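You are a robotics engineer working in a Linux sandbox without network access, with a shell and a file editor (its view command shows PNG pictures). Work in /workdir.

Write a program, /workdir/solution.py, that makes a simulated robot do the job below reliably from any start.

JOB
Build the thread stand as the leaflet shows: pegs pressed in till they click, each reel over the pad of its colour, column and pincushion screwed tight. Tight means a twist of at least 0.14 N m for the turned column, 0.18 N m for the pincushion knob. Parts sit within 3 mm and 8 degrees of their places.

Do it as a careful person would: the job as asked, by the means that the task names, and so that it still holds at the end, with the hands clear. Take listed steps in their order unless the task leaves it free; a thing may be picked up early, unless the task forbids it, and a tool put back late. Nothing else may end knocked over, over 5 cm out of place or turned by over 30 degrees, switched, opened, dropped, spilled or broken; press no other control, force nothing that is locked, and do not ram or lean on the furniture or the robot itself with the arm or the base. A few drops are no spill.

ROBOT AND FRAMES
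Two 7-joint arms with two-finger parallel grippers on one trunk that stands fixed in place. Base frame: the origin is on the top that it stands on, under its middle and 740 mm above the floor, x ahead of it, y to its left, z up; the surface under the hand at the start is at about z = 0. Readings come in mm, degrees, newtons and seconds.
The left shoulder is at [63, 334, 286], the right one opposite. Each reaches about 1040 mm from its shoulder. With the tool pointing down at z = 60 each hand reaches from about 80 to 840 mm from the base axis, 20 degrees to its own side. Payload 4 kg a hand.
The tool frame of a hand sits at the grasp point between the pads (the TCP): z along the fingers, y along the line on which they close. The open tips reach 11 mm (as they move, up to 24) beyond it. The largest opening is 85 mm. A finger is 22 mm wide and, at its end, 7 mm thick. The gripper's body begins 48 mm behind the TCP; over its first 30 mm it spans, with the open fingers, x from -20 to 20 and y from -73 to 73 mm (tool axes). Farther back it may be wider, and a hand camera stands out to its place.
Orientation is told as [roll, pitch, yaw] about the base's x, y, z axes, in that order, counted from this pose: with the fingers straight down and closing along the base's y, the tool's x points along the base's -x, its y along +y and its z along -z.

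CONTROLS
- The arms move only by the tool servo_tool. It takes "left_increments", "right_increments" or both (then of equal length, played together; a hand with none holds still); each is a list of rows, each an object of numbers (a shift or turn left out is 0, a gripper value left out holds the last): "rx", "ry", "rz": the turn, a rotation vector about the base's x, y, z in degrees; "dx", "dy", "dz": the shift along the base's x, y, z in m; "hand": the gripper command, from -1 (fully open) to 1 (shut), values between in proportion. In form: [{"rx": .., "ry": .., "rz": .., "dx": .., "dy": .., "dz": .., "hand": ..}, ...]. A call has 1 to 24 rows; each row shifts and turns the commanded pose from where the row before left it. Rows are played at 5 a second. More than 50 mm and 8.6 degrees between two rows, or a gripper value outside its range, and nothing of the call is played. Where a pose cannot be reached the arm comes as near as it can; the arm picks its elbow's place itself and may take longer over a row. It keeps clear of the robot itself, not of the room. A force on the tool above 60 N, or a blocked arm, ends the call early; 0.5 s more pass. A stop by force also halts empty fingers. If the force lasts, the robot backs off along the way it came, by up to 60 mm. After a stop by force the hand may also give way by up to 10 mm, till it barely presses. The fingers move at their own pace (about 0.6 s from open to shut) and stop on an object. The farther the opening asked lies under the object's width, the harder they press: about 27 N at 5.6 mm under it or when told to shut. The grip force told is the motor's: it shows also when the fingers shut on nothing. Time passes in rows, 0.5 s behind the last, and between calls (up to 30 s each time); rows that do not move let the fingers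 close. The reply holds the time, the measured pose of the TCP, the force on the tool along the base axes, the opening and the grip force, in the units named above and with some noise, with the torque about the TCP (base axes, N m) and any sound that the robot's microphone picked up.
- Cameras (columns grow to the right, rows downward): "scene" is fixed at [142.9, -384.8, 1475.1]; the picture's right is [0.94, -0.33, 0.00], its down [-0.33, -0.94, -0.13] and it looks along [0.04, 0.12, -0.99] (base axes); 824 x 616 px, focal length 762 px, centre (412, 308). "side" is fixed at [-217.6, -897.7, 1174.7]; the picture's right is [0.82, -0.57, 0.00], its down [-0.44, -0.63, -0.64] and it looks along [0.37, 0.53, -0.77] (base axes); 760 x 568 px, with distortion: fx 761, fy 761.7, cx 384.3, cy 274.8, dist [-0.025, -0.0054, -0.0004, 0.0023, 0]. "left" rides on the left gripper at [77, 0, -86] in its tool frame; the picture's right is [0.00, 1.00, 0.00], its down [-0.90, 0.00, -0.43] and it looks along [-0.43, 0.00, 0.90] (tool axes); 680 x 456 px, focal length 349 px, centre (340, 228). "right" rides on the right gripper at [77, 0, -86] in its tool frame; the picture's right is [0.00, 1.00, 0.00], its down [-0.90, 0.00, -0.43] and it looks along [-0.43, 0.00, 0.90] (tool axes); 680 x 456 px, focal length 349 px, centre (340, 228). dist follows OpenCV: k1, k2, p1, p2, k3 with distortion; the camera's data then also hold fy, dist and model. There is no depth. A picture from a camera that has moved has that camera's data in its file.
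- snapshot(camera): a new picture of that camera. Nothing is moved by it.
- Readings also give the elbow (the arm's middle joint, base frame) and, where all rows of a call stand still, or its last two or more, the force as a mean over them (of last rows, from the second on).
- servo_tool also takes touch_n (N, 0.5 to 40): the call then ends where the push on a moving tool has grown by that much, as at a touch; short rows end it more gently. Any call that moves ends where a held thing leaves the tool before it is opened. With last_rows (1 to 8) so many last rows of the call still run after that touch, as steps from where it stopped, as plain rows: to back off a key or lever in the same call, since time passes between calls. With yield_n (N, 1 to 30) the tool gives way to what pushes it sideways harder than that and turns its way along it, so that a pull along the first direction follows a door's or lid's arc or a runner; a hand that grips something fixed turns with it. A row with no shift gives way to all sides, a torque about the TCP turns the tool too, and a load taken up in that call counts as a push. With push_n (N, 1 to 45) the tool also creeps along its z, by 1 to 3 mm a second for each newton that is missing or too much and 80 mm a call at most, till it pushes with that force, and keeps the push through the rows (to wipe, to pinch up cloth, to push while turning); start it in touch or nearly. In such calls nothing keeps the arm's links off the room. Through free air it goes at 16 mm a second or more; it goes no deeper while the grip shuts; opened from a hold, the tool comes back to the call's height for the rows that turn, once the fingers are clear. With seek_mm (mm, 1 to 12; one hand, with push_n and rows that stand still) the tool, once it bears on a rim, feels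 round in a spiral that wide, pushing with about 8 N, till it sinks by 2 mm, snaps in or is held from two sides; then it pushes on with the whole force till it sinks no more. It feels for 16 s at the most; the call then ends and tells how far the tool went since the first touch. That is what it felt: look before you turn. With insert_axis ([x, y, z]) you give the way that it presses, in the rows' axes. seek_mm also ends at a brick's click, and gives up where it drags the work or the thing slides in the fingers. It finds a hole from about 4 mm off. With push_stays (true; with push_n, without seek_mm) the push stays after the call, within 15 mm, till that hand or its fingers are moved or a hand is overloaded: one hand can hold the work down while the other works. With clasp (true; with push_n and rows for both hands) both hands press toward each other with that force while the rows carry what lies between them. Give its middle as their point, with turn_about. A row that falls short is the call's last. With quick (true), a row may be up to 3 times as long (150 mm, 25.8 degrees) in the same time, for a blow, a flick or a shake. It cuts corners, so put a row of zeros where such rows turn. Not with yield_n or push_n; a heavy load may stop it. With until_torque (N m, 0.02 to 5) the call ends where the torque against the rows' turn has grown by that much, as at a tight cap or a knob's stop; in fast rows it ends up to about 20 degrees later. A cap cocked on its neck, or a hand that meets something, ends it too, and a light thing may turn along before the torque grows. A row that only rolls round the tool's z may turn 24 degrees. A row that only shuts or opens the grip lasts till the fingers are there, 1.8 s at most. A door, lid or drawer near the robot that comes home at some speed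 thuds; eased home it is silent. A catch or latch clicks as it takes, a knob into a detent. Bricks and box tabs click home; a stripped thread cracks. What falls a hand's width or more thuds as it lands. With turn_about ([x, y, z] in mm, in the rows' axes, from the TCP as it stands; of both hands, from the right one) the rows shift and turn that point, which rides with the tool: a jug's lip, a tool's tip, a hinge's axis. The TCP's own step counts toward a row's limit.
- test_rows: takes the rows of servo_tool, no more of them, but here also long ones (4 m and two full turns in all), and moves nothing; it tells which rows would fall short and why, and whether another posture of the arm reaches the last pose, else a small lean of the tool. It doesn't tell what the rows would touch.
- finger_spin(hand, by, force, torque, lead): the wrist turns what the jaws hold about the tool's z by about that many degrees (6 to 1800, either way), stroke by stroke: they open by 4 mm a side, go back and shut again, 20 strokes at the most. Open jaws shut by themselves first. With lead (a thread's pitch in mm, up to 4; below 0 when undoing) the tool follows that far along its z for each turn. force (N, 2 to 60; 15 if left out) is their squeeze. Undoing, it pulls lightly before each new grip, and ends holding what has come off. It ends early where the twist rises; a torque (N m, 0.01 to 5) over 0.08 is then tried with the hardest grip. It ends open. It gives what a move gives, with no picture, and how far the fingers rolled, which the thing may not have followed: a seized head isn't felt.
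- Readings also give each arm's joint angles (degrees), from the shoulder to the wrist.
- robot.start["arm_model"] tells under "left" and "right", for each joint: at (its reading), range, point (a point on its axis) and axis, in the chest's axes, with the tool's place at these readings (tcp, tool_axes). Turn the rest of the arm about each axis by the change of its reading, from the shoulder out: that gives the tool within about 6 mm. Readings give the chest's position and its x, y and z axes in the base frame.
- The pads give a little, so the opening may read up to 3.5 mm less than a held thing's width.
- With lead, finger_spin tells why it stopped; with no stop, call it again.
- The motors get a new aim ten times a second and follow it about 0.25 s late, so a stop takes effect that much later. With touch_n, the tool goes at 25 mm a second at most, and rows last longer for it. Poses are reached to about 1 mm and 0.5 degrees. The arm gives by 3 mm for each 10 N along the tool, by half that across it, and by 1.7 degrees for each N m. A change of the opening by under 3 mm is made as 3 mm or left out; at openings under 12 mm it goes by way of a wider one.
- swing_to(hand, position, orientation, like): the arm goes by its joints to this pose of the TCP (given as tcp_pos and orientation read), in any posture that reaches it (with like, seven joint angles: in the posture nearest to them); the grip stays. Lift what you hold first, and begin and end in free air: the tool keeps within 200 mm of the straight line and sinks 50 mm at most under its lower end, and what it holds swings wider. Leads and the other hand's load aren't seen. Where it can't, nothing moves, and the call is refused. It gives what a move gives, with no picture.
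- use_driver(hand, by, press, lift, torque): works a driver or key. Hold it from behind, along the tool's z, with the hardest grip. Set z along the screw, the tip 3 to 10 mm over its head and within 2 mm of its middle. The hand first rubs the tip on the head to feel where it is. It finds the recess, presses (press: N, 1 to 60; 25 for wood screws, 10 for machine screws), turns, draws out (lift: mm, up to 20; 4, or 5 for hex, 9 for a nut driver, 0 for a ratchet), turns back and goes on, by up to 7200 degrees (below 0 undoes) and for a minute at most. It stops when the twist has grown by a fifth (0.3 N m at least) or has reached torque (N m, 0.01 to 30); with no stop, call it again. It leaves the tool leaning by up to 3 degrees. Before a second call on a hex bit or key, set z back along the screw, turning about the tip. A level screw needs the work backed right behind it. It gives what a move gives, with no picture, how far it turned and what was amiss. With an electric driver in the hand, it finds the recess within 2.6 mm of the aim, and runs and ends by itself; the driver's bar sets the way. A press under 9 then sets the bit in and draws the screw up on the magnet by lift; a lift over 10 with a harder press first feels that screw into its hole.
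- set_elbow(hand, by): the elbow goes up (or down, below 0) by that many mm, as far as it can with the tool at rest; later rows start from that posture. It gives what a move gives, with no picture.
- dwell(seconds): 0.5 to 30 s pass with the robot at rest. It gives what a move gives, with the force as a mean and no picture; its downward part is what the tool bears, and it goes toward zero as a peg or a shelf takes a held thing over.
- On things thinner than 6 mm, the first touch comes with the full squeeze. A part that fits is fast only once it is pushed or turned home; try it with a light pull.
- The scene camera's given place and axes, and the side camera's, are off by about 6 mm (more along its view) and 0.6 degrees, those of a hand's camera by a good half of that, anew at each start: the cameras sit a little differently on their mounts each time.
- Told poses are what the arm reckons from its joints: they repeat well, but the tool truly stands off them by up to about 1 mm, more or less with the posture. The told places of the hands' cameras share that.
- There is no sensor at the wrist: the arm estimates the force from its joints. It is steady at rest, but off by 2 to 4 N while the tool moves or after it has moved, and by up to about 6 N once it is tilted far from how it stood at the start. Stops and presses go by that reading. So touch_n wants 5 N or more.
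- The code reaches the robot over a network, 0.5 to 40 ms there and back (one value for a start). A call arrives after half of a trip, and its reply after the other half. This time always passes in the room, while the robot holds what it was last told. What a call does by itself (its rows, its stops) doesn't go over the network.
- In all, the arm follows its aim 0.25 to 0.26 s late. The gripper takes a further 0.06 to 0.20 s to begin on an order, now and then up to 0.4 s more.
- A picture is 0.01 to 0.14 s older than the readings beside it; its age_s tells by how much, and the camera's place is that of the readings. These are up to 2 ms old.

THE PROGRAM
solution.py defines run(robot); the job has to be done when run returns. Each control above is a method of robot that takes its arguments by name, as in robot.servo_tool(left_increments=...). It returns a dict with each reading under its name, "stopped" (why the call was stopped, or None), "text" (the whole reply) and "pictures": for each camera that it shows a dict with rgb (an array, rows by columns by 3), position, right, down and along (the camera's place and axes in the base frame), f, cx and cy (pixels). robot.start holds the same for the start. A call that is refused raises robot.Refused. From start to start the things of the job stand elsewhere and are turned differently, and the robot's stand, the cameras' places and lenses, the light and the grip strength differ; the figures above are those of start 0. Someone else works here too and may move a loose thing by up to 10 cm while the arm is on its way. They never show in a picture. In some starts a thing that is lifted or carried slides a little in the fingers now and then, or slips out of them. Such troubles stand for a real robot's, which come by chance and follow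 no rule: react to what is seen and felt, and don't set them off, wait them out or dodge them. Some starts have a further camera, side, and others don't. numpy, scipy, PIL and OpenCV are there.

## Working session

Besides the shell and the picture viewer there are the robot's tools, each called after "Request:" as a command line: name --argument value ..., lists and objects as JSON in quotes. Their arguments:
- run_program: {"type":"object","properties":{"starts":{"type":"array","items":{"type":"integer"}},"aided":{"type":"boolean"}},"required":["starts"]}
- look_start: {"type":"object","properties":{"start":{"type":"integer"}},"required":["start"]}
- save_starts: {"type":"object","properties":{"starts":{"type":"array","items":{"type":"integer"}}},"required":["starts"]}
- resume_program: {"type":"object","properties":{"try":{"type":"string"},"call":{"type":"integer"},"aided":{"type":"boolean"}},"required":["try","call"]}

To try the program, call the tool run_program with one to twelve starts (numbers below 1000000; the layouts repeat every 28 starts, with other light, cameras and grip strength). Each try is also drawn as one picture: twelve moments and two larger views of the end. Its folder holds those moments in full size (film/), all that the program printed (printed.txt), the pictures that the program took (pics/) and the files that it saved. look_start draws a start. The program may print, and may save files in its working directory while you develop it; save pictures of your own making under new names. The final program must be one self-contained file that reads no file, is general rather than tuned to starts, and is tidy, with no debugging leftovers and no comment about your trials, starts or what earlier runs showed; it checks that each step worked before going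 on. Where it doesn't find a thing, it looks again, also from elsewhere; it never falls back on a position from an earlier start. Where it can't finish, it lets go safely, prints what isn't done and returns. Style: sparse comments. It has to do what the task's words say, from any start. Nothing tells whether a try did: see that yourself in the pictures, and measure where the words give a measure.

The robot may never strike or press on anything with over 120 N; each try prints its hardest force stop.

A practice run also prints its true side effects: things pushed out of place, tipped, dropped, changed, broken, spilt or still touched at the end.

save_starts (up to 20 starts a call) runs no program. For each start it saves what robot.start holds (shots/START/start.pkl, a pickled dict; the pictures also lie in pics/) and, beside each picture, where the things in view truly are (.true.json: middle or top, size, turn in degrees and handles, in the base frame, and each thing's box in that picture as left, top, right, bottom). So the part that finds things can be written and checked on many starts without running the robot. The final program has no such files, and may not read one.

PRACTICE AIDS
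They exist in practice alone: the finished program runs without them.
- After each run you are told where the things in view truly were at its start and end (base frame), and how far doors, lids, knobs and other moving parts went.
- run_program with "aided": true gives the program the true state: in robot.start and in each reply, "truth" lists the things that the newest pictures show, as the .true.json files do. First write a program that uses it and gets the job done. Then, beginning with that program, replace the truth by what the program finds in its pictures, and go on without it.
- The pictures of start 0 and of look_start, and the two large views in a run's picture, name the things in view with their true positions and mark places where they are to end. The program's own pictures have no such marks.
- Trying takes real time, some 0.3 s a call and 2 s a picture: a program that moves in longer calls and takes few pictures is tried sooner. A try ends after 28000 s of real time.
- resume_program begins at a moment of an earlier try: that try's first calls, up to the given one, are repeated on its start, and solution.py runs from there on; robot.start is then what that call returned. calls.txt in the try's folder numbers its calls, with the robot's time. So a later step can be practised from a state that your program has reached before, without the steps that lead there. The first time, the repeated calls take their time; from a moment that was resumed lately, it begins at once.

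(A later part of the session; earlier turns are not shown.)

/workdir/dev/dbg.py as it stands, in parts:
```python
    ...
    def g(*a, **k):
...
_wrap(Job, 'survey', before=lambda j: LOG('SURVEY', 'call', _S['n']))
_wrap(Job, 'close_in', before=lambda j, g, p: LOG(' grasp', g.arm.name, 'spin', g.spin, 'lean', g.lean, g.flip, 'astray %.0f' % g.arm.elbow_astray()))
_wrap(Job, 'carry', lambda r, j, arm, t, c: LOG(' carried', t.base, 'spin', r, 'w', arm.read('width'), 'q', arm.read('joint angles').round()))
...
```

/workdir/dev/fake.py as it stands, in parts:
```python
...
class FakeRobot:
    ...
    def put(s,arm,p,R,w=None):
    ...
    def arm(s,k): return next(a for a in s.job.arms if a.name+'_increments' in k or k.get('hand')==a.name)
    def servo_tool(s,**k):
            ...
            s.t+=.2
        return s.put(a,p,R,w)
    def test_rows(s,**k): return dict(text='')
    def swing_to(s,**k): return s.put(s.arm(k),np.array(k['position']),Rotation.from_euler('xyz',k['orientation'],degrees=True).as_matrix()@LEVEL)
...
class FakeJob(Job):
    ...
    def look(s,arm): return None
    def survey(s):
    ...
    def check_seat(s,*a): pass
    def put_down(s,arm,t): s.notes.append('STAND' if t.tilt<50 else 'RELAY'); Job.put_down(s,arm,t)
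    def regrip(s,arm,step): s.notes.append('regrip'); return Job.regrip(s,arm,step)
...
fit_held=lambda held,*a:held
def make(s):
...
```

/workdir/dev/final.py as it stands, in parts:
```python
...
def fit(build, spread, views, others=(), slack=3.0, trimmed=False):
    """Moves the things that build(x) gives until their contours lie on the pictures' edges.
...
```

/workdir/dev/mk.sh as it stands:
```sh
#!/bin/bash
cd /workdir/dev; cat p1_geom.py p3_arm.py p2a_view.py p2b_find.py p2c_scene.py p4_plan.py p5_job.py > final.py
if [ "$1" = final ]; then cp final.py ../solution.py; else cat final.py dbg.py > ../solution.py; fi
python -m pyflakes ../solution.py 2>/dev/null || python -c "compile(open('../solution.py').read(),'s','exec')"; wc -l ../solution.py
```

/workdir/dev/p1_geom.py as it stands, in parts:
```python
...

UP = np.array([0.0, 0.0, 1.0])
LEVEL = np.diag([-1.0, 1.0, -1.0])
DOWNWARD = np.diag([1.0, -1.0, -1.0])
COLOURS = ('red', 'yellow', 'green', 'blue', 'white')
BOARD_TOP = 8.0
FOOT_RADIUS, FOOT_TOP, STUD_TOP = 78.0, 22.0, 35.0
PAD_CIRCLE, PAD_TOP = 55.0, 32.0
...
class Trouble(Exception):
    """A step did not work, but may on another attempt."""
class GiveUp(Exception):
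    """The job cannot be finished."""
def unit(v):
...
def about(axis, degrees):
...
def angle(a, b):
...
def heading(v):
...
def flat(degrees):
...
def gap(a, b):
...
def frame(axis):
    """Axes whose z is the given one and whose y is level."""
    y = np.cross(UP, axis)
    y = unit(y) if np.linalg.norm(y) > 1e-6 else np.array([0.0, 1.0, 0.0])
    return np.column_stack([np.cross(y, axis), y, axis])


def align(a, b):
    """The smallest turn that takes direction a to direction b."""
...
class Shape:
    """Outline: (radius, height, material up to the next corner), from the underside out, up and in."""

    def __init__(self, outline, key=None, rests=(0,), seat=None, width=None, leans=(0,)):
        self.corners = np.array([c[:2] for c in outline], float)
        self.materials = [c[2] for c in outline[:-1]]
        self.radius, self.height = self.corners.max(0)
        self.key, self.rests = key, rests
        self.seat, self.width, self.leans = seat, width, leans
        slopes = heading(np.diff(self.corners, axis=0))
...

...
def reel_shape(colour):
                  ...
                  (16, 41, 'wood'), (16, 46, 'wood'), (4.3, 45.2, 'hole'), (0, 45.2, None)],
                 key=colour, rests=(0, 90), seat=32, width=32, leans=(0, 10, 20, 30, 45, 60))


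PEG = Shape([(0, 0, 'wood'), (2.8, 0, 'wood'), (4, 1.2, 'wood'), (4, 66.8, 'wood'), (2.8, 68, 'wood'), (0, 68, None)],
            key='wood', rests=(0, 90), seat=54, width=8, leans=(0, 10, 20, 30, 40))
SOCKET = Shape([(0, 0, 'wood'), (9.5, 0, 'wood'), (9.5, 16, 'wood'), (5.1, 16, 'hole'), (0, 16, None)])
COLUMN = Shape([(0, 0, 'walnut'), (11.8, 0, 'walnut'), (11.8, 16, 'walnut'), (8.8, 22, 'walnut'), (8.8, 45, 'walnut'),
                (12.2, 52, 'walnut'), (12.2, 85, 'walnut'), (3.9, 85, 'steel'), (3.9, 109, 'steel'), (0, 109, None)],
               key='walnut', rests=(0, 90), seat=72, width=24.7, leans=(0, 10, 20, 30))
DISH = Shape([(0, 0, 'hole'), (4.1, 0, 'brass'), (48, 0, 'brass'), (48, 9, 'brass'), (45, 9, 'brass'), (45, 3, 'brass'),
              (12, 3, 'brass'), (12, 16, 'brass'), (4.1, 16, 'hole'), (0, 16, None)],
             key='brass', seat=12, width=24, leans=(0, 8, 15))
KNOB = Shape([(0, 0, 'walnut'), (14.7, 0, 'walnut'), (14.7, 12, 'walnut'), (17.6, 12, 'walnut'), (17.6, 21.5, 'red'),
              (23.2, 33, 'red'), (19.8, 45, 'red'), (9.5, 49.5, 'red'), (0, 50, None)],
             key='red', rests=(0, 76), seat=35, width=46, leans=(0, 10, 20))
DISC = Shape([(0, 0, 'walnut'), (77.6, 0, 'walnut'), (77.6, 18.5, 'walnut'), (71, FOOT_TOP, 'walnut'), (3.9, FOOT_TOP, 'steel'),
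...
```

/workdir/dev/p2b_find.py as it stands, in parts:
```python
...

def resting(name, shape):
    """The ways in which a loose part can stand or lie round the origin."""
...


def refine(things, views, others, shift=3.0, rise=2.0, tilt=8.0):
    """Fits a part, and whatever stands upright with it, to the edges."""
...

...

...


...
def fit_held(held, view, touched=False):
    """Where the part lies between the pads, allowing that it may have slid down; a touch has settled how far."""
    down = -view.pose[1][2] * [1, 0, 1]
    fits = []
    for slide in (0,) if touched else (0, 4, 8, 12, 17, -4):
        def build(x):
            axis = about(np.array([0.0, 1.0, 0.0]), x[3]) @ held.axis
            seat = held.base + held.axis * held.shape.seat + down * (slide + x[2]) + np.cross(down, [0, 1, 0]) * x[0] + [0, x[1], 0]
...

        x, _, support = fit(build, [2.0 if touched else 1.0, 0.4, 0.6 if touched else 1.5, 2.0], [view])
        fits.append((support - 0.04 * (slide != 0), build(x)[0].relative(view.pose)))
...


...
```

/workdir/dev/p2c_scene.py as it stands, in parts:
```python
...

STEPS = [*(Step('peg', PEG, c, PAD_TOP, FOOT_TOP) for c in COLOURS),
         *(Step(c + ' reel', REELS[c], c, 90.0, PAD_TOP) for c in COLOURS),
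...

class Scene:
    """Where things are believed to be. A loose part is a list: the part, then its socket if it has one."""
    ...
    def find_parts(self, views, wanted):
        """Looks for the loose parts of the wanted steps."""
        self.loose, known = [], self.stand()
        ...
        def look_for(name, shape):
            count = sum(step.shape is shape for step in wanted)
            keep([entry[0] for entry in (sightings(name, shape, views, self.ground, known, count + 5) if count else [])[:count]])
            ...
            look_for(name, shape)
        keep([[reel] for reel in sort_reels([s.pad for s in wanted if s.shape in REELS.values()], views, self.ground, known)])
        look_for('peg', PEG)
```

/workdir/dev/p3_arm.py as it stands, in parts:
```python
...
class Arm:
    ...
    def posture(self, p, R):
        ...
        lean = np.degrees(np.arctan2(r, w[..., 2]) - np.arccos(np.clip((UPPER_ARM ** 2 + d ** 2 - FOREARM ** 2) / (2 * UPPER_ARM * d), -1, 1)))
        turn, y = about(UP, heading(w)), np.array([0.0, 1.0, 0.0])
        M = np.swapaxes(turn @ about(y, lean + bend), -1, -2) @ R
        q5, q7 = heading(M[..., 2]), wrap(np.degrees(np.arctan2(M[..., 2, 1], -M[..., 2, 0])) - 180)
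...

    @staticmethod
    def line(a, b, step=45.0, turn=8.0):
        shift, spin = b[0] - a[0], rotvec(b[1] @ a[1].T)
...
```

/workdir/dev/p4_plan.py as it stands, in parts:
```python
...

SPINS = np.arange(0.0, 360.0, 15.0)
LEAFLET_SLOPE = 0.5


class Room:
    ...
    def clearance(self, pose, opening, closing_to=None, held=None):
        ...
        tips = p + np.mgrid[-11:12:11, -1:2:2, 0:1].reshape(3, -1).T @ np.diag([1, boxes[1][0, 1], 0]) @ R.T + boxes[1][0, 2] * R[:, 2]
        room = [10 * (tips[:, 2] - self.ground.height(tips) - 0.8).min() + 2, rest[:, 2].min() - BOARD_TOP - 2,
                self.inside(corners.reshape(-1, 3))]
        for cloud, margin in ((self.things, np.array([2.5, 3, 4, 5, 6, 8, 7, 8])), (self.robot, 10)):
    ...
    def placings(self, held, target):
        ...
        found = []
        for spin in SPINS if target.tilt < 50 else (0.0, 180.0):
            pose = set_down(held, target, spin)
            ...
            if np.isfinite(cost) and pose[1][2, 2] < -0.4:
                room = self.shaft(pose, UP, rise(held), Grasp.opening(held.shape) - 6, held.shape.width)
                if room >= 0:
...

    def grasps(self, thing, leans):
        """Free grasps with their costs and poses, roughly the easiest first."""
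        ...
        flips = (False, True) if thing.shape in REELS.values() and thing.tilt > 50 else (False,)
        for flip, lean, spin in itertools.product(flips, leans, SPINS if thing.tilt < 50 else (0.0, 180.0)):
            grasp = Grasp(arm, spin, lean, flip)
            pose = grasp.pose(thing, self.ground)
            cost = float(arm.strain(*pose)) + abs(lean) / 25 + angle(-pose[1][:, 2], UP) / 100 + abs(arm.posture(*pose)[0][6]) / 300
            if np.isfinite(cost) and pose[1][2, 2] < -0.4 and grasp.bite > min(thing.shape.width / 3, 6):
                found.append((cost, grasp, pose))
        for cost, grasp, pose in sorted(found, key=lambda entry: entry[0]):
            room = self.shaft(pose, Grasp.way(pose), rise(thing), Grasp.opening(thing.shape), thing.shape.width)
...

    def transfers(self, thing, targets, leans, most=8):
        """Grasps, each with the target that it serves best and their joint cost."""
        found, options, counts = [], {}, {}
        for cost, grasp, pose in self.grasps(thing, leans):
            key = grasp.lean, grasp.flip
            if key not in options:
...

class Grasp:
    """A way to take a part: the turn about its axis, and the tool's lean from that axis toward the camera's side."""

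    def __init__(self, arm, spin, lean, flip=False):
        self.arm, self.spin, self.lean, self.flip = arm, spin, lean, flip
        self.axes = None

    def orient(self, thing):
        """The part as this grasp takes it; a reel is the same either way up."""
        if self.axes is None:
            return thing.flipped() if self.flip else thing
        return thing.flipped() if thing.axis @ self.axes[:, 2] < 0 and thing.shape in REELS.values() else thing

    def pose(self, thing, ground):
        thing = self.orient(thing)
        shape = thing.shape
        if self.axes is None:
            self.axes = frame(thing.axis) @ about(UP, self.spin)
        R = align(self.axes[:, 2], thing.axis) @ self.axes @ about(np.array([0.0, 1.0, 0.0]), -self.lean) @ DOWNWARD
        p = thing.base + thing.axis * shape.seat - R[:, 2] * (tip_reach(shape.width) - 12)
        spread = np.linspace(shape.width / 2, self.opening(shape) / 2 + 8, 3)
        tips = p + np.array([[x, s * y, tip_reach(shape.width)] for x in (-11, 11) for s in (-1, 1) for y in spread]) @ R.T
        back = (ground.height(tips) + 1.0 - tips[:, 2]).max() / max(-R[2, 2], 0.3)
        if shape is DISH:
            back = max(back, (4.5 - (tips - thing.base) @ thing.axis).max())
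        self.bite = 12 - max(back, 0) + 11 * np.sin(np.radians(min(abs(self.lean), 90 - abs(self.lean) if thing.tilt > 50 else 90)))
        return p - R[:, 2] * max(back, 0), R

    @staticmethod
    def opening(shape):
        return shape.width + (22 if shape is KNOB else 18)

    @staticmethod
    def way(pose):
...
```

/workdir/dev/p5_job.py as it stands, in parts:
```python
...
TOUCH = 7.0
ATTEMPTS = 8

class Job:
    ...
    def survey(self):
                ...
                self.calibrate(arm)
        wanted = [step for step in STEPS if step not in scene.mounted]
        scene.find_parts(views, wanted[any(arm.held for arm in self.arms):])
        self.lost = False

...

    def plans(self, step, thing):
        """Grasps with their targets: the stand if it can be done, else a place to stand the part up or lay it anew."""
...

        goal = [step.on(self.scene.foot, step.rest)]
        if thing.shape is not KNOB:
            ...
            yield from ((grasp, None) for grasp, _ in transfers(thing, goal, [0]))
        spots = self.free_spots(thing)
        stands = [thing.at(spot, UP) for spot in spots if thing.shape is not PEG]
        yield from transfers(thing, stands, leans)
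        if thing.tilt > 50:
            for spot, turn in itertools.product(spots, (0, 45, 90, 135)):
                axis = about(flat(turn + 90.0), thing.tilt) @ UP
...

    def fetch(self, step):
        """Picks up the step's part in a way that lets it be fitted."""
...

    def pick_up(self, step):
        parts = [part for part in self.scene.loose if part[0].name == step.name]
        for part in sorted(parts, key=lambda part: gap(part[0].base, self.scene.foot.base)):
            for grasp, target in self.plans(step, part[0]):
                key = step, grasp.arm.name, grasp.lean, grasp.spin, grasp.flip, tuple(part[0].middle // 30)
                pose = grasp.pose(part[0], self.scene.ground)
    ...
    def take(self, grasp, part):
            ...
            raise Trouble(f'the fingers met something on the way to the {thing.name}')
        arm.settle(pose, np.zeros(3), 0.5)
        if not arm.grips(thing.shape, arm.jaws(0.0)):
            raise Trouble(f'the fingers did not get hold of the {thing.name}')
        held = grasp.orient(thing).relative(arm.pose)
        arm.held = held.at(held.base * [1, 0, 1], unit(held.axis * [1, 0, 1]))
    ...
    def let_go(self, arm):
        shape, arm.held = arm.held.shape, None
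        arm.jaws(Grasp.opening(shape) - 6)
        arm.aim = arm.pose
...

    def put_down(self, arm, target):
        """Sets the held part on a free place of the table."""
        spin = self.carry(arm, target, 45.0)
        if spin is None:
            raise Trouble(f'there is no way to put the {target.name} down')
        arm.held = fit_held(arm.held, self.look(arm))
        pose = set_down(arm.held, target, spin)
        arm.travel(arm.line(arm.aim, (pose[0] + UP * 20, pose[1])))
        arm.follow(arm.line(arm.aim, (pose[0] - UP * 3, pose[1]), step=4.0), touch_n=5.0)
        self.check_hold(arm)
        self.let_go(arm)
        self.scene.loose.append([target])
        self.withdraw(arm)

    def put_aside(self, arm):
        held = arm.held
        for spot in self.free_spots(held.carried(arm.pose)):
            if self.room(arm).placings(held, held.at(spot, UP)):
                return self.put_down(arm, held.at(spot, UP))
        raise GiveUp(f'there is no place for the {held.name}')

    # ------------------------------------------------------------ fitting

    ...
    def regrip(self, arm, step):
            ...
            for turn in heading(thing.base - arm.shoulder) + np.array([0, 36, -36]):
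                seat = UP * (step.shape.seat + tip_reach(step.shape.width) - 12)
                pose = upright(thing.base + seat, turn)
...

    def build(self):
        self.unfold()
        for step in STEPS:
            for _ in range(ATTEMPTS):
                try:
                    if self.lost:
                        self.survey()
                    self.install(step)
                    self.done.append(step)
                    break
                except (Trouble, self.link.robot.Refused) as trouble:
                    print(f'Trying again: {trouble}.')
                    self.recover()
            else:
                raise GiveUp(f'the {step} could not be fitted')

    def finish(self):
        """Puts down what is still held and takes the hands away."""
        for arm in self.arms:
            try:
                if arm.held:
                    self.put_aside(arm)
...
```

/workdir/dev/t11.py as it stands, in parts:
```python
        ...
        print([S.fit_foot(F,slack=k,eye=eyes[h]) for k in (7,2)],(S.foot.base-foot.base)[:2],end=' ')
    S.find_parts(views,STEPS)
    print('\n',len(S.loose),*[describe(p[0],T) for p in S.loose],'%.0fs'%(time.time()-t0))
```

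```bash
cd /workdir/dev; python - <<'E'
s=open('p4_plan.py').read()
s=s.replace("SPINS = np.arange(0.0, 360.0, 15.0)\n","SPINS = np.arange(0.0, 360.0, 15.0)\nLYING_SPINS = (0.0, 15.0, 165.0, 180.0, 195.0, 345.0)\n")
s=s.replace("SPINS if target.tilt < 50 else (0.0, 180.0)","SPINS if target.tilt < 50 else LYING_SPINS")
s=s.replace("SPINS if thing.tilt < 50 else (0.0, 180.0)","SPINS if thing.tilt < 50 else LYING_SPINS")
s=s.replace("""abs(arm.posture(*pose)[0][6]) / 300
            if np.isfinite(cost) and pose[1][2, 2] < -0.4 and grasp.bite""","""abs(arm.posture(*pose)[0][6]) / 300
            cost += 3 * abs(pose[1][2, 1]) * (thing.tilt > 50)
            if np.isfinite(cost) and pose[1][2, 2] < -0.4 and grasp.bite""")
open('p4_plan.py','w').write(s)
s=open('p5_job.py').read()
old=s[s.index("        if thing.tilt > 50:\n            for spot, turn"):s.index("    def fetch(self")]
new='''        steep = [side * (thing.tilt - off) for side in (1, -1) for off in (0, 15, 30, 45)]
        if thing.tilt > 50 and any(next(room.grasps(thing, steep), None) for room in rooms):
            for spot, turn in itertools.product(spots, np.arange(0, 360, 45.0)):
                laid = lying(thing.name, thing.shape, turn)
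                laid = laid.at(laid.base + spot)
                if transfers(laid, goal + stands[:3], leans):
                    yield from transfers(thing, [laid], steep)

'''
s=s.replace(old,new)
old=s[s.index("        goal = [step.on("):s.index("        spots = self.free_spots(thing)\n")]
new='''        goal = [step.on(self.scene.foot, step.rest)] if thing.shape is not KNOB or thing.tilt < 50 else []
        yield from ((grasp, None) for grasp, _ in transfers(thing, goal, [0] if thing.shape is KNOB else leans))
'''
s=s.replace(old,new)
open('p5_job.py','w').write(s)
s=open('p2b_find.py').read()
old=s[s.index("def resting("):s.index("def refine(")]
new='''def lying(name, shape, turn):
    """The part on its side round the origin."""
    axis = about(flat(turn), shape.lies) @ UP
    lowest = (shape.corners @ [-np.hypot(*axis[:2]), axis[2]]).min()
    return Thing(name, shape, -axis * [1, 1, 0] * shape.height / 2 - UP * lowest, axis)


def resting(name, shape):
    """The ways in which a loose part can stand or lie round the origin."""
    yield [Thing(name, shape, np.zeros(3))] + [Thing('socket', SOCKET, np.zeros(3))] * (shape is PEG)
    if shape.lies:
        yield from ([lying(name, shape, turn)] for turn in np.arange(0, 360 if shape in (COLUMN, KNOB) else 180, 15.0))


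'''
s=s.replace(old,new)
open('p2b_find.py','w').write(s)
s=open('p1_geom.py').read()
s=s.replace("rests=(0,), seat","lies=None, seat").replace("self.key, self.rests = key, rests","self.key, self.lies = key, lies").replace("rests=(0, 90)","lies=90.0").replace("rests=(0, 76)","lies=76.0")
open('p1_geom.py','w').write(s)
E
python fake.py 17 18 14 16 | cut -c1-250
cat > t14.py <<'E'
src=open('fake.py').read().split("if __name__")[0]; exec(src)
rng=np.random.default_rng(int(sys.argv[1])); import io,contextlib
for k in range(int(sys.argv[2])):
    s=int(rng.integers(28)); j=make(s); i=int(rng.choice([0,2,4,5,7,9,10,12])); step=STEPS[i]; sc=j.scene
    for st in STEPS[:i]:
        p=[p for p in sc.loose if p[0].name==st.name][0]; sc.loose.remove(p); sc.sockets+=p[1:]; sc.mounted[st]=st.home
    p=[p for p in sc.loose if p[0].name==step.name][0]; sc.loose.remove(p); sc.sockets+=p[1:]
    if step.shape is PEG:
        for q in [q for q in sc.loose if q[0].shape is PEG]: q[0].name='other'
    while True:
        t=rng.random(); xy=(p[0].base*(1-t)+sc.foot.base*t+rng.normal(size=3)*50)*[1,1,0]
        th=lying(step.name,step.shape,rng.random()*360); th=th.at(th.base+xy+UP*sc.ground.height(xy,0))
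        from scipy.spatial import cKDTree
        allp=np.concatenate([x.cloud() for x in sc.things()]+trunk(j.arms))
        if cKDTree(allp).query(th.cloud())[0].min()>4 and gap(xy,sc.foot.base)>85 and sc.ground.holds(xy,60) and xy[0]>0: break
    sc.loose.append([th]); t0=time.time(); j.notes=[]
    try: j.install(step); res='ok'
    except (Trouble,GiveUp) as e: res='FAIL '+str(e)
    print(s,step.name,xy[:2].round(),'r',[int(gap(xy,a.shoulder)) for a in j.arms],'near %.0f'%cKDTree(allp).query(th.cloud())[0].min(),' '.join(j.notes)[:90],res,'%.0fs'%(time.time()-t0),flush=True)
E
(timeout 400 python t14.py 1 40 > f1.out 2>&1 &) ; timeout 400 python t14.py 2 40 > f2.out 2>&1; sleep 15; cat f1.out f2.out | grep -c ok;  cat f1.out f2.out | grep -E "FAIL|Error|[0-9][0-9]s$" | cut -c1-200
```

```text
17 peg:l0 peg:l0 peg:l0 peg:l10 peg:r-20 red:r0 yel*:r-60 RELAY yel*:r-45 gre:l-10 blu:r0 whi:r0 col:l0 dis:r-8 kno:r0 11s
18 peg:l0 peg:l0 peg:l0 peg:l0 peg:l-20 red:l0 yel:r0 gre*:l75 RELAY gre*:l-45 blu:r-20 whi:l-45 col:l0 dis:l0 kno:l0 6s
14 peg:l10 peg:l20 peg:r-20 peg:r-10 peg:r-20 red:l0 yel*:l75 RELAY yel*:r-45 gre:r0 blu:l0 whi:l-20 col:l10 regrip dis:r-8 kno:r0 5s
16 peg:r0 peg:r0 peg:r0 peg:r-10 peg:r-10 red*:l75 RELAY red*:l-45 yel:l-20 gre:l-20 blu:l-30 whi:l-30 col:r0 dis:r-15 kno:r0 6s
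40
1 peg [ 270. -137.] r [511, 285] near 4  FAIL the peg is out of reach 1s
25 peg [ 235. -469.] r [817, 223] near 8  FAIL the peg is out of reach 0s
9 column [ 345. -243.] r [640, 297] near 12  FAIL the column is out of reach 0s
21 column [ 303. -284.] r [660, 247] near 8  FAIL the column is out of reach 0s
14 peg [ 252. -403.] r [757, 205] near 8  FAIL the peg is out of reach 0s
22 peg [ 263. -288.] r [650, 207] near 20  FAIL the peg is out of reach 0s
10 peg [221.  16.] r [352, 381] near 10  FAIL the peg is out of reach 0s
10 green reel [183. 355.] r [125, 696] near 10  FAIL the green reel is out of reach 0s
12 peg [ 276. -432.] r [792, 239] near 15  FAIL the peg is out of reach 0s
6 column [ 170. -146.] r [488, 214] near 19  FAIL the column is out of reach 0s
18 peg [ 212. -244.] r [593, 174] near 7  FAIL the peg is out of reach 0s
10 peg [ 84. 105.] r [226, 435] near 35  FAIL the peg is out of reach 0s
22 column [ 262. -268.] r [631, 211] near 10  FAIL the column is out of reach 0s
3 peg [206.  49.] r [316, 406] near 17  FAIL the peg is out of reach 1s
5 peg [ 304. -371.] r [742, 247] near 25  FAIL the peg is out of reach 0s
9 column [ 298. -236.] r [614, 256] near 35  FAIL the column is out of reach 0s
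6 knob [ 365. -244.] r [649, 316] near 56 kno*:l-45 STAND kno:r-10 STAND kno:r-10 STAND FAIL the knob does not come to lie so that it can be fitted 2s
17 peg [ 169. -222.] r [562, 153] near 28  FAIL the peg is out of reach 0s
21 knob [ 311. -298.] r [676, 252] near 15  FAIL the knob is out of reach 0s
23 peg [223. -97.] r [456, 285] near 25  FAIL the peg is out of reach 1s
7 peg [ 158. -269.] r [607, 115] near 7  FAIL the peg is out of reach 0s
7 peg [ 231. -344.] r [695, 171] near 23  FAIL the peg is out of reach 0s
24 peg [304. 122.] r [320, 513] near 25  FAIL the peg is out of reach 0s
16 column [275. -26.] r [416, 372] near 36 col*:l75 RELAY NOROUTE-go-carry FAIL there is no way to put the column down 0s
0 peg [ 250. -230.] r [591, 214] near 36  FAIL the peg is out of reach 1s
15 peg [ 273. -313.] r [677, 213] near 11  FAIL the peg is out of reach 0s
25 peg [ 303. -250.] r [628, 255] near 4  FAIL the peg is out of reach 0s
6 knob [ 371. -260.] r [667, 318] near 73 kno*:l-61 RELAY kno*:r45 STAND kno:r-10 STAND FAIL the knob does not come to lie so that it can be fitted 3s
20 peg [ 220. -162.] r [517, 232] near 18  FAIL the peg is out of reach 1s
4 peg [ 186. -139.] r [485, 228] near 25  FAIL the peg is out of reach 0s
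6 peg [ 287. -371.] r [736, 230] near 15  FAIL the peg is out of reach 1s
7 column [ 192. -188.] r [534, 194] near 11  FAIL the column is out of reach 0s
11 peg [ 256. -330.] r [688, 196] near 11  FAIL the peg is out of reach 1s
21 peg [ 198. -230.] r [577, 170] near 41  FAIL the peg is out of reach 1s
1 peg [107.  19.] r [314, 352] near 25  FAIL the peg is out of reach 0s
2 peg [ 178. -179.] r [522, 191] near 42  FAIL the peg is out of reach 1s
6 knob [ 229. -214.] r [569, 204] near 12 kno*:r-30 STAND kno:r-10 STAND kno:r-10 STAND FAIL the knob does not come to lie so that it can be fitted 2s
5 peg [ 238. -285.] r [640, 183] near 26  FAIL the peg is out of reach 0s
13 peg [ 176. -298.] r [638, 120] near 16  FAIL the peg is out of reach 0s
4 peg [ 176. -148.] r [491, 215] near 19  FAIL the peg is out of reach 0s
```

```bash
cd /workdir/dev; python - <<'E'
s=open('p1_geom.py').read()
s=s.replace("""    def __init__(self, outline, key=None, lies=None, seat=None, width=None, leans=(0,)):""","""    def __init__(self, outline, key=None, lies=None, seats=(), width=None, leans=(0,)):""")
s=s.replace("self.seat, self.width, self.leans = seat, width, leans","self.seats, self.width, self.leans = seats, width, leans\n        self.reversible = np.allclose(self.corners[::-1] * [1, -1] + [0, self.height], self.corners)")
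s=s.replace('''    """Outline: (radius, height, material up to the next corner), from the underside out, up and in."""
''','''    """Outline: (radius, height, material up to the next corner), from the underside out, up and in.

    key: the material to search for; lies: its tilt when on its side; seats: heights at which the pads can take it,
    the usual one first; width: what the jaws then read; leans: how far the tool may lean from its axis when upright.
    """
''')
s=s.replace("seat=32,","seats=(32, 23),").replace("seat=54,","seats=(54, 34, 64),").replace("seat=72,","seats=(72, 58, 82),").replace("seat=12,","seats=(12,),").replace("seat=35,","seats=(35,),")
open('p1_geom.py','w').write(s)

s=open('p2b_find.py').read()
s=s.replace("np.arange(0, 360 if shape in (COLUMN, KNOB) else 180, 15.0)","np.arange(0, 180 if shape.reversible else 360, 15.0)")
old=s[s.index("            axis = about(np.array([0.0, 1.0, 0.0]), x[3])"):s.index("        x, _, support = fit(build, [2.0 if")]
new='''            turn = about(SIDEWAYS, x[3])
            shift = np.cross(down, SIDEWAYS) * x[0] + SIDEWAYS * x[1] + down * (slide + x[2])
            return [held.at(pads + turn @ (held.base - pads) + shift, turn @ held.axis).carried(view.pose)]

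'''
s=s.replace(old,new)
s=s.replace("    down = -view.pose[1][2] * [1, 0, 1]\n","    down, pads = -unit(view.pose[1][2] * [1, 0, 1]), UP * (tip_reach(held.shape.width) - 10)\n")
open('p2b_find.py','w').write(s)
s=open('p1_geom.py').read()
s=s.replace("UP = np.array([0.0, 0.0, 1.0])\n","UP, SIDEWAYS = np.array([0.0, 0.0, 1.0]), np.array([0.0, 1.0, 0.0])\n")
s=s.replace("else np.array([0.0, 1.0, 0.0])","else SIDEWAYS")
open('p1_geom.py','w').write(s)
s=open('p3_arm.py').read()
s=s.replace("        turn, y = about(UP, heading(w)), np.array([0.0, 1.0, 0.0])\n","        turn = about(UP, heading(w))\n").replace("about(y, lean","about(SIDEWAYS, lean")
open('p3_arm.py','w').write(s)

s=open('p4_plan.py').read()
old=s[s.index("class Grasp:"):s.index("    @staticmethod\n    def way(")]
new='''class Grasp:
    """A way to take a part: where along its axis, the turn about that axis, and the tool's lean from it."""

    def __init__(self, arm, thing, flip, seat, spin, lean):
        self.arm, self.flip, self.seat, self.spin, self.lean = arm, flip, seat, spin, lean
        self.axes = frame(self.orient(thing).axis) @ about(UP, spin)

    def orient(self, thing):
        return thing.flipped() if self.flip else thing

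    def reach(self, thing, ground):
        """The hand's pose, kept off the ground and the dish's floor, and how far the pads then overlap the axis."""
        thing = self.orient(thing)
        shape, tip = thing.shape, tip_reach(thing.shape.width)
        R = align(self.axes[:, 2], thing.axis) @ self.axes @ about(SIDEWAYS, -self.lean) @ DOWNWARD
        p = thing.base + thing.axis * self.seat - R[:, 2] * (tip - 12)
        spread = np.linspace(shape.width / 2, self.opening(shape) / 2 + 8, 3)
        tips = p + np.array([[x, side * y, tip] for x in (-11, 11) for side in (-1, 1) for y in spread]) @ R.T
        back = max((ground.height(tips) + 1.0 - tips[:, 2]).max() / max(-R[2, 2], 0.3), 0)
        if shape is DISH:
            back = max(back, (4.5 - (tips - thing.base) @ thing.axis).max())
        lean = np.radians(abs(self.lean))
        bite = (12 - back) * np.sin(lean) + 11 * abs(np.cos(lean)) if thing.tilt > 50 else 12 - back
        return (p - R[:, 2] * back, R), bite

    def pose(self, thing, ground):
        return self.reach(thing, ground)[0]

    @staticmethod
    def opening(shape):
        return shape.width + (18 if shape is KNOB else 13)

'''
s=s.replace(old,new)
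old=s[s.index("    def grasps(self"):s.index("        for cost, grasp, pose in sorted(found")]
new='''    def grasps(self, thing, leans, seats):
        """Free grasps with their costs and poses, roughly the easiest first."""
        found, arm, down = [], self.arm, thing.tilt > 50
        flips = (False, True) if thing.shape.reversible and down else (False,)
        for choice in itertools.product(flips, seats, LYING_SPINS if down else SPINS, leans):
            grasp = Grasp(arm, thing, *choice)
            pose, bite = grasp.reach(thing, self.ground)
            if pose[1][2, 2] < -0.4 and bite > min(thing.shape.width / 3, 4):
                cost = float(arm.strain(*pose)) + abs(arm.posture(*pose)[0][6]) / 300 + angle(-pose[1][:, 2], UP) / 100
                cost += 3 * abs(pose[1][2, 1]) + abs(abs(grasp.lean) - 45) / 50 if down else abs(grasp.lean) / 25
                if np.isfinite(cost):
                    found.append((cost, grasp, pose))
'''
s=s.replace(old,new)
s=s.replace("def transfers(self, thing, targets, leans, most=8):","def transfers(self, thing, targets, leans, seats, most=8):")
s=s.replace("self.grasps(thing, leans):\n            key = grasp.lean, grasp.flip","self.grasps(thing, leans, seats):\n            key = grasp.lean, grasp.seat")
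s=s.replace("Grasp.opening(held.shape) - 6, held","Grasp.opening(held.shape), held")
s=s.replace("""        room = [10 * (tips[:, 2] - self.ground.height(tips) - 0.8).min() + 2, rest[:, 2].min() - BOARD_TOP - 2,
""","""        room = [10 * (tips[:, 2] - self.ground.height(tips) - 0.8).min() + 2, (rest[:, 2] - self.ground.height(rest, 30)).min() - 2,
""")
open('p4_plan.py','w').write(s)

s=open('p5_job.py').read()
old=s[s.index("    def plans(self"):s.index("    def pick_up(self")]
new='''    def resting_places(self, thing, spots):
        """The thing upright on each spot, and lying there in each direction."""
        stood = [thing.at(spot, UP) for spot in spots if thing.shape is not PEG]
        laid = [lying(thing.name, thing.shape, turn) for turn in np.arange(0, 360, 45.0) if thing.shape.lies]
        return stood, [part.at(part.base + spot) for spot in spots for part in laid]

    def plans(self, step, thing):
        """Grasps with their targets: None for the stand, else a place from which the part can be taken better."""
        rooms = [self.room(arm, thing) for arm in self.arms]
        shape = thing.shape

        def transfers(thing, targets, steep=False):
            leans = (45, 60, 75, 90) if steep else (30, 45, 60) if thing.tilt > 50 else shape.leans
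            leans, seats = {side * lean for side in (1, -1) for lean in leans}, shape.seats[:None if steep else 1]
            found = [(cost + 0.5 * grasp.arm.parked, grasp, target)
                     for room in rooms for cost, grasp, target in room.transfers(thing, targets, sorted(leans), seats)]
            return [entry[1:] for entry in sorted(found, key=lambda entry: entry[0])]

        def direct(thing):
            return [] if shape is KNOB and thing.tilt > 50 else transfers(thing, [step.on(self.scene.foot, step.rest)])

        yield from ((grasp, None) for grasp, _ in direct(thing))
        stood, laid = self.resting_places(thing, self.free_spots(thing))
        stood = [place for place in stood if direct(place)]
        yield from transfers(thing, stood)
        steep = sorted(side * lean for side in (1, -1) for lean in (45, 60, 75, 90))
        if thing.tilt > 50 and any(next(room.grasps(thing, steep, shape.seats), None) for room in rooms):
            for place in laid:
                if direct(place) or transfers(place, stood[:3]):
                    yield from transfers(thing, [place], steep=True)

    def fetch(self, step):
        """Picks up the step's part in a way that lets it be fitted."""
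        for _ in range(4):
            arm, target = self.pick_up(step)
            if target is None:
                return arm
            if not self.put_down(arm, target):
                self.put_aside(arm)
        raise Trouble(f'the {step.name} does not come to lie so that it can be fitted')

'''
s=s.replace(old,new)
s=s.replace("for part in sorted(parts, key=lambda part: gap(part[0].base, self.scene.foot.base)):","for part in sorted(parts, key=lambda part: (part[0].tilt > 50, gap(part[0].base, self.scene.foot.base))):")
s=s.replace("grasp.lean, grasp.spin, grasp.flip, tuple","grasp.flip, grasp.seat, grasp.spin, grasp.lean, tuple")
s=s.replace("""        arm.settle(pose, np.zeros(3), 0.5)
        if not arm.grips""","""        arm.settle(pose, np.zeros(3), 0.5)
        if thing.shape is PEG and thing.tilt > 50 and arm.follow(arm.line(arm.aim, arm.shifted(-UP * 6), step=1.0), touch_n=5.0):
            arm.follow([arm.shifted(UP * 0.8)])
        if not arm.grips""")
s=s.replace("arm.jaws(Grasp.opening(shape) - 6)","arm.jaws(Grasp.opening(shape))")
old=s[s.index("    def put_down(self"):s.index("    # ------------------------------------------------------------ fitting")]
new='''    def put_down(self, arm, target):
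        """Sets the held part on a free place of the table, if there is a way there."""
        spin = self.carry(arm, target, 45.0)
        if spin is None:
            return False
        arm.held = fit_held(arm.held, self.look(arm))
        pose = set_down(arm.held, target, spin)
        arm.travel(arm.line(arm.aim, (pose[0] + UP * 15, pose[1])))
        arm.follow(arm.line(arm.aim, (pose[0] - UP * 3, pose[1]), step=3.0), touch_n=5.0)
        self.check_hold(arm)
        self.let_go(arm)
        self.scene.loose.append([target])
        self.withdraw(arm)
        return True

    def put_aside(self, arm):
        thing = self.load(arm)[0]
        if not any(self.put_down(arm, place) for place in sum(self.resting_places(thing, self.free_spots(thing)), [])):
            raise GiveUp(f'there is no place for the {thing.name}')

'''
s=s.replace(old,new)
s=s.replace("step.shape.seat +","step.shape.seats[0] +")
old=s[s.index("    def build(self"):s.index("    def finish(self")]
new='''    def build(self):
        self.unfold()
        for stage in STAGES:
            queue, setbacks = list(stage), 0
            while queue:
                step = queue[0]
                try:
                    if self.lost:
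                        self.survey()
                    self.install(step)
                    self.done.append(queue.pop(0))
                except (Trouble, self.link.robot.Refused) as trouble:
                    print(f'Setback: {trouble}.')
                    self.recover()
                    setbacks += 1
                    if setbacks > SETBACKS + len(stage):
                        raise GiveUp(f'the {step} could not be fitted')
                    if step not in self.scene.mounted and not any(arm.held for arm in self.arms):
                        queue.append(queue.pop(0))

'''
s=s.replace(old,new).replace("ATTEMPTS = 8","SETBACKS = 6")
s=s.replace("""        wanted = [step for step in STEPS if step not in scene.mounted]
        scene.find_parts(views, wanted[any(arm.held for arm in self.arms):])
""","""        wanted = [step.name for step in STEPS if step not in scene.mounted]
        for arm in self.arms:
            if arm.held:
                wanted.remove(arm.held.name)
        scene.find_parts(views, wanted)
""")
open('p5_job.py','w').write(s)

s=open('p2c_scene.py').read()
old=s[s.index("STEPS = ["):s.index("class Scene:")]
new='''# The leaflet's order; within a stage it is free.
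STAGES = ([Step('peg', PEG, c, PAD_TOP, FOOT_TOP) for c in COLOURS],
          [Step(c + ' reel', REELS[c], c, 90.0, PAD_TOP) for c in COLOURS],
          [Step('column', COLUMN, None, STUD_TOP, 27.0, FOOT_TOP, twist=0.25)],
          [Step('dish', DISH, None, 131.0, 107.0)],
          [Step('knob', KNOB, None, 131.0, 130.0, 123.0, twist=0.35)])
STEPS = [step for stage in STAGES for step in stage]


'''
s=s.replace(old,new)
s=s.replace('"""Looks for the loose parts of the wanted steps."""','"""Looks for the loose parts of the wanted names."""')
s=s.replace("count = sum(step.shape is shape for step in wanted)","count = wanted.count(name)")
s=s.replace("sort_reels([s.pad for s in wanted if s.shape in REELS.values()], views","sort_reels([c for c in COLOURS if c + ' reel' in wanted], views")
open('p2c_scene.py','w').write(s)
s=open('fake.py').read()
s=s.replace("s.notes.append('STAND' if t.tilt<50 else 'RELAY'); Job.put_down(s,arm,t)","r=Job.put_down(s,arm,t); s.notes+=['STAND' if t.tilt<50 else 'RELAY']*r; return r")
open('fake.py','w').write(s)
s=open('t14.py').read()
s=s.replace("i=int(rng.choice([0,2,4,5,7,9,10,12]))","i=int(rng.choice([4,4,4,9,9,10,12]))").replace("gap(xy,sc.foot.base)>85","gap(th.cloud(),sc.foot.base).min()>79")
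s=s.replace("""    for st in STEPS[:i]:
        p=[p for p in sc.loose if p[0].name==st.name][0];""","""    for st in STEPS[:i]:
        p=[p for p in sc.loose if p[0].name==st.name]; p=p[rng.integers(len(p))];""")
open('t14.py','w').write(s)
E
sed -i 's/S.find_parts(views,STEPS)/S.find_parts(views,[x.name for x in STEPS])/' t11.py
(timeout 500 python t14.py 1 40 > f1.out 2>&1 &) ; timeout 500 python t14.py 2 40 > f2.out 2>&1; sleep 25; cat f1.out f2.out | grep -c ok;  cat f1.out f2.out | grep -E "FAIL|Error|[0-9][0-9]s$" | cut -c1-200
```

```text
55
1 peg [258. 285.] r [203, 646] near 15  FAIL the peg is out of reach 0s
13 peg [ 306. -404.] r [774, 256] near 18  FAIL the peg is out of reach 0s
25 peg [ 340. -234.] r [629, 295] near 24  FAIL the peg is out of reach 0s
26 peg [ 249. -366.] r [720, 192] near 11  FAIL the peg is out of reach 0s
0 peg [ 204. -281.] r [627, 152] near 32 peg*:l-90 FAIL there is no place for the peg 1s
10 peg [172. 113.] r [244, 457] near 21  FAIL the peg is out of reach 0s
5 column [ 268. -245.] r [610, 224] near 12  FAIL the column is out of reach 3s
0 peg [ 329. -432.] r [808, 287] near 60 peg*:r60 FAIL there is no place for the peg 1s
7 peg [ 134. -434.] r [768, 128] near 20  FAIL the peg is out of reach 0s
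14 column [ 337. -335.] r [720, 277] near 41  FAIL the column is out of reach 2s
27 peg [ 239. -165.] r [526, 243] near 5 peg*:l75 FAIL there is no place for the peg 1s
23 peg [270.  47.] r [351, 431] near 13  FAIL the peg is out of reach 8s
15 peg [ 180. -296.] r [637, 124] near 17  FAIL the peg is out of reach 0s
23 column [298. 106.] r [326, 497] near 5  FAIL the column is out of reach 3s
21 peg [ 188. -384.] r [725, 139] near 16  FAIL the peg is out of reach 0s
13 peg [ 215. -449.] r [794, 195] near 5  FAIL the peg is out of reach 0s
9 peg [ 370. -307.] r [709, 311] near 12 peg*:r90 FAIL there is no place for the peg 1s
26 peg [ 205. -218.] r [566, 183] near 15 peg*:l90 FAIL there is no place for the peg 1s
16 column [309.  85.] r [349, 483] near 40  FAIL the column is out of reach 2s
4 peg [ 150. -180.] r [517, 174] near 11 peg*:l-90 FAIL there is no place for the peg 1s
15 peg [ 248. -321.] r [677, 188] near 5 peg*:r75 FAIL there is no place for the peg 1s
14 peg [ 142. -594.] r [927, 275] near 16  FAIL the peg is out of reach 0s
17 peg [ 191. -343.] r [685, 131] near 13  FAIL the peg is out of reach 0s
2 peg [ 231. -252.] r [606, 187] near 5  FAIL the peg is out of reach 0s
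0 peg [ 359. -255.] r [657, 307] near 21 peg*:l-90 FAIL there is no place for the peg 1s
```

```bash
cd /workdir/dev; python - <<'E'
s=open('p5_job.py').read()
s=s.replace("[part.at(part.base + spot) for spot in spots for part in laid]","[part.at(part.base + spot + UP * 3) for spot in spots for part in laid]")
s=s.replace("(pose[0] - UP * 3, pose[1]), step=3.0), touch_n=5.0)","(pose[0] - UP * 6, pose[1]), step=3.0), touch_n=5.0)")
s=s.replace("self.scene.loose.append([target])","self.scene.loose.append([target.at(target.base - UP * target.cloud()[:, 2].min())])")
open('p5_job.py','w').write(s)
s=open('fake.py').read()
s=s.replace("        return s.put(a,p,R,w)\n","        o=s.put(a,p,R,w)\n        if k.get('touch_n')==5 and not a.held: return dict(o,stopped='touch',**{a.name+'_tcp_pos':p+UP*5})\n        return o\n")
open('fake.py','w').write(s)
s=open('dbg.py').read()
s=s.replace("'spin', g.spin, 'lean', g.lean, g.flip,","'spin', g.spin, 'lean', g.lean, g.flip, g.seat,")
open('dbg.py','w').write(s)
E
python t11.py 58 67; (python fake.py 0 1 2 3 4 5 6 7 8 9 10 11 12 13 > f1.out 2>&1 &) ; timeout 560 python fake.py 14 15 16 17 18 19 20 21 22 23 24 25 26 27 > f2.out 2>&1; sleep 10; cat f1.out f2.out | grep -E "NOROUTE|Setback|GIVE|CAL|Error|STAND|RELAY" | cut -c1-250; ./mk.sh
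```

```text
== 58 True R -705/-700 L 570/600 far 457 [-2. -1.  0.] -3.0 [np.True_, np.True_] [0.5  0.13] [np.True_, np.True_] [ 0.51 -1.11] 
 13 dish(2,0/0) knob(2,0/0) colu(1,1/0) red (1,0/0) yell(1,1/0) gree(1,1/0) blue(2,91/90) whit(2,91/90) peg(1,1/0) peg(0,0/0) peg(0,1/0) peg(1,1/0) peg(1,1/0) 9s
== 67 True R -760/-750 L 530/550 far 425 [-2.  0.  0.] -4.0 [np.True_, np.True_] [ 0.1  -0.19] [np.True_, np.True_] [-1.38 -0.44] 
 13 dish(1,1/0) knob(1,0/0) colu(1,0/0) red (1,0/0) yell(0,0/0) gree(1,1/0) blue(0,0/0) whit(1,14/15) peg(1,0/0) peg(1,0/0) peg(1,1/0) peg(1,0/0) peg(1,0/0) 7s
14 peg:l10 peg:l20 peg:r-20 peg:r-10 peg:r-20 red:l0 yel*:l75 RELAY yel*:r-45 gre:r0 blu:l0 whi:l-20 col:l10 regrip dis:r-8 kno:r0 8s
16 peg:r0 peg:r0 peg:r0 peg:r-10 peg:r-20 red*:l75 RELAY red*:l-45 yel:l-20 gre:l-20 blu:l-30 whi:l-30 col:r0 dis:r-15 kno:r0 9s
17 peg:l0 peg:l0 peg:l0 peg:l10 peg:r-20 red:r0 yel*:r-60 RELAY yel*:l-60 gre:l-10 blu:r0 whi:r0 col:l0 dis:r-8 kno:r0 14s
18 peg:l0 peg:l0 peg:l0 peg:l0 peg:l-20 red:l0 yel:r0 gre*:r60 STAND gre:r-10 blu:r-20 whi:l-45 col:l0 dis:l0 kno:l0 10s
1717 ../solution.py
```

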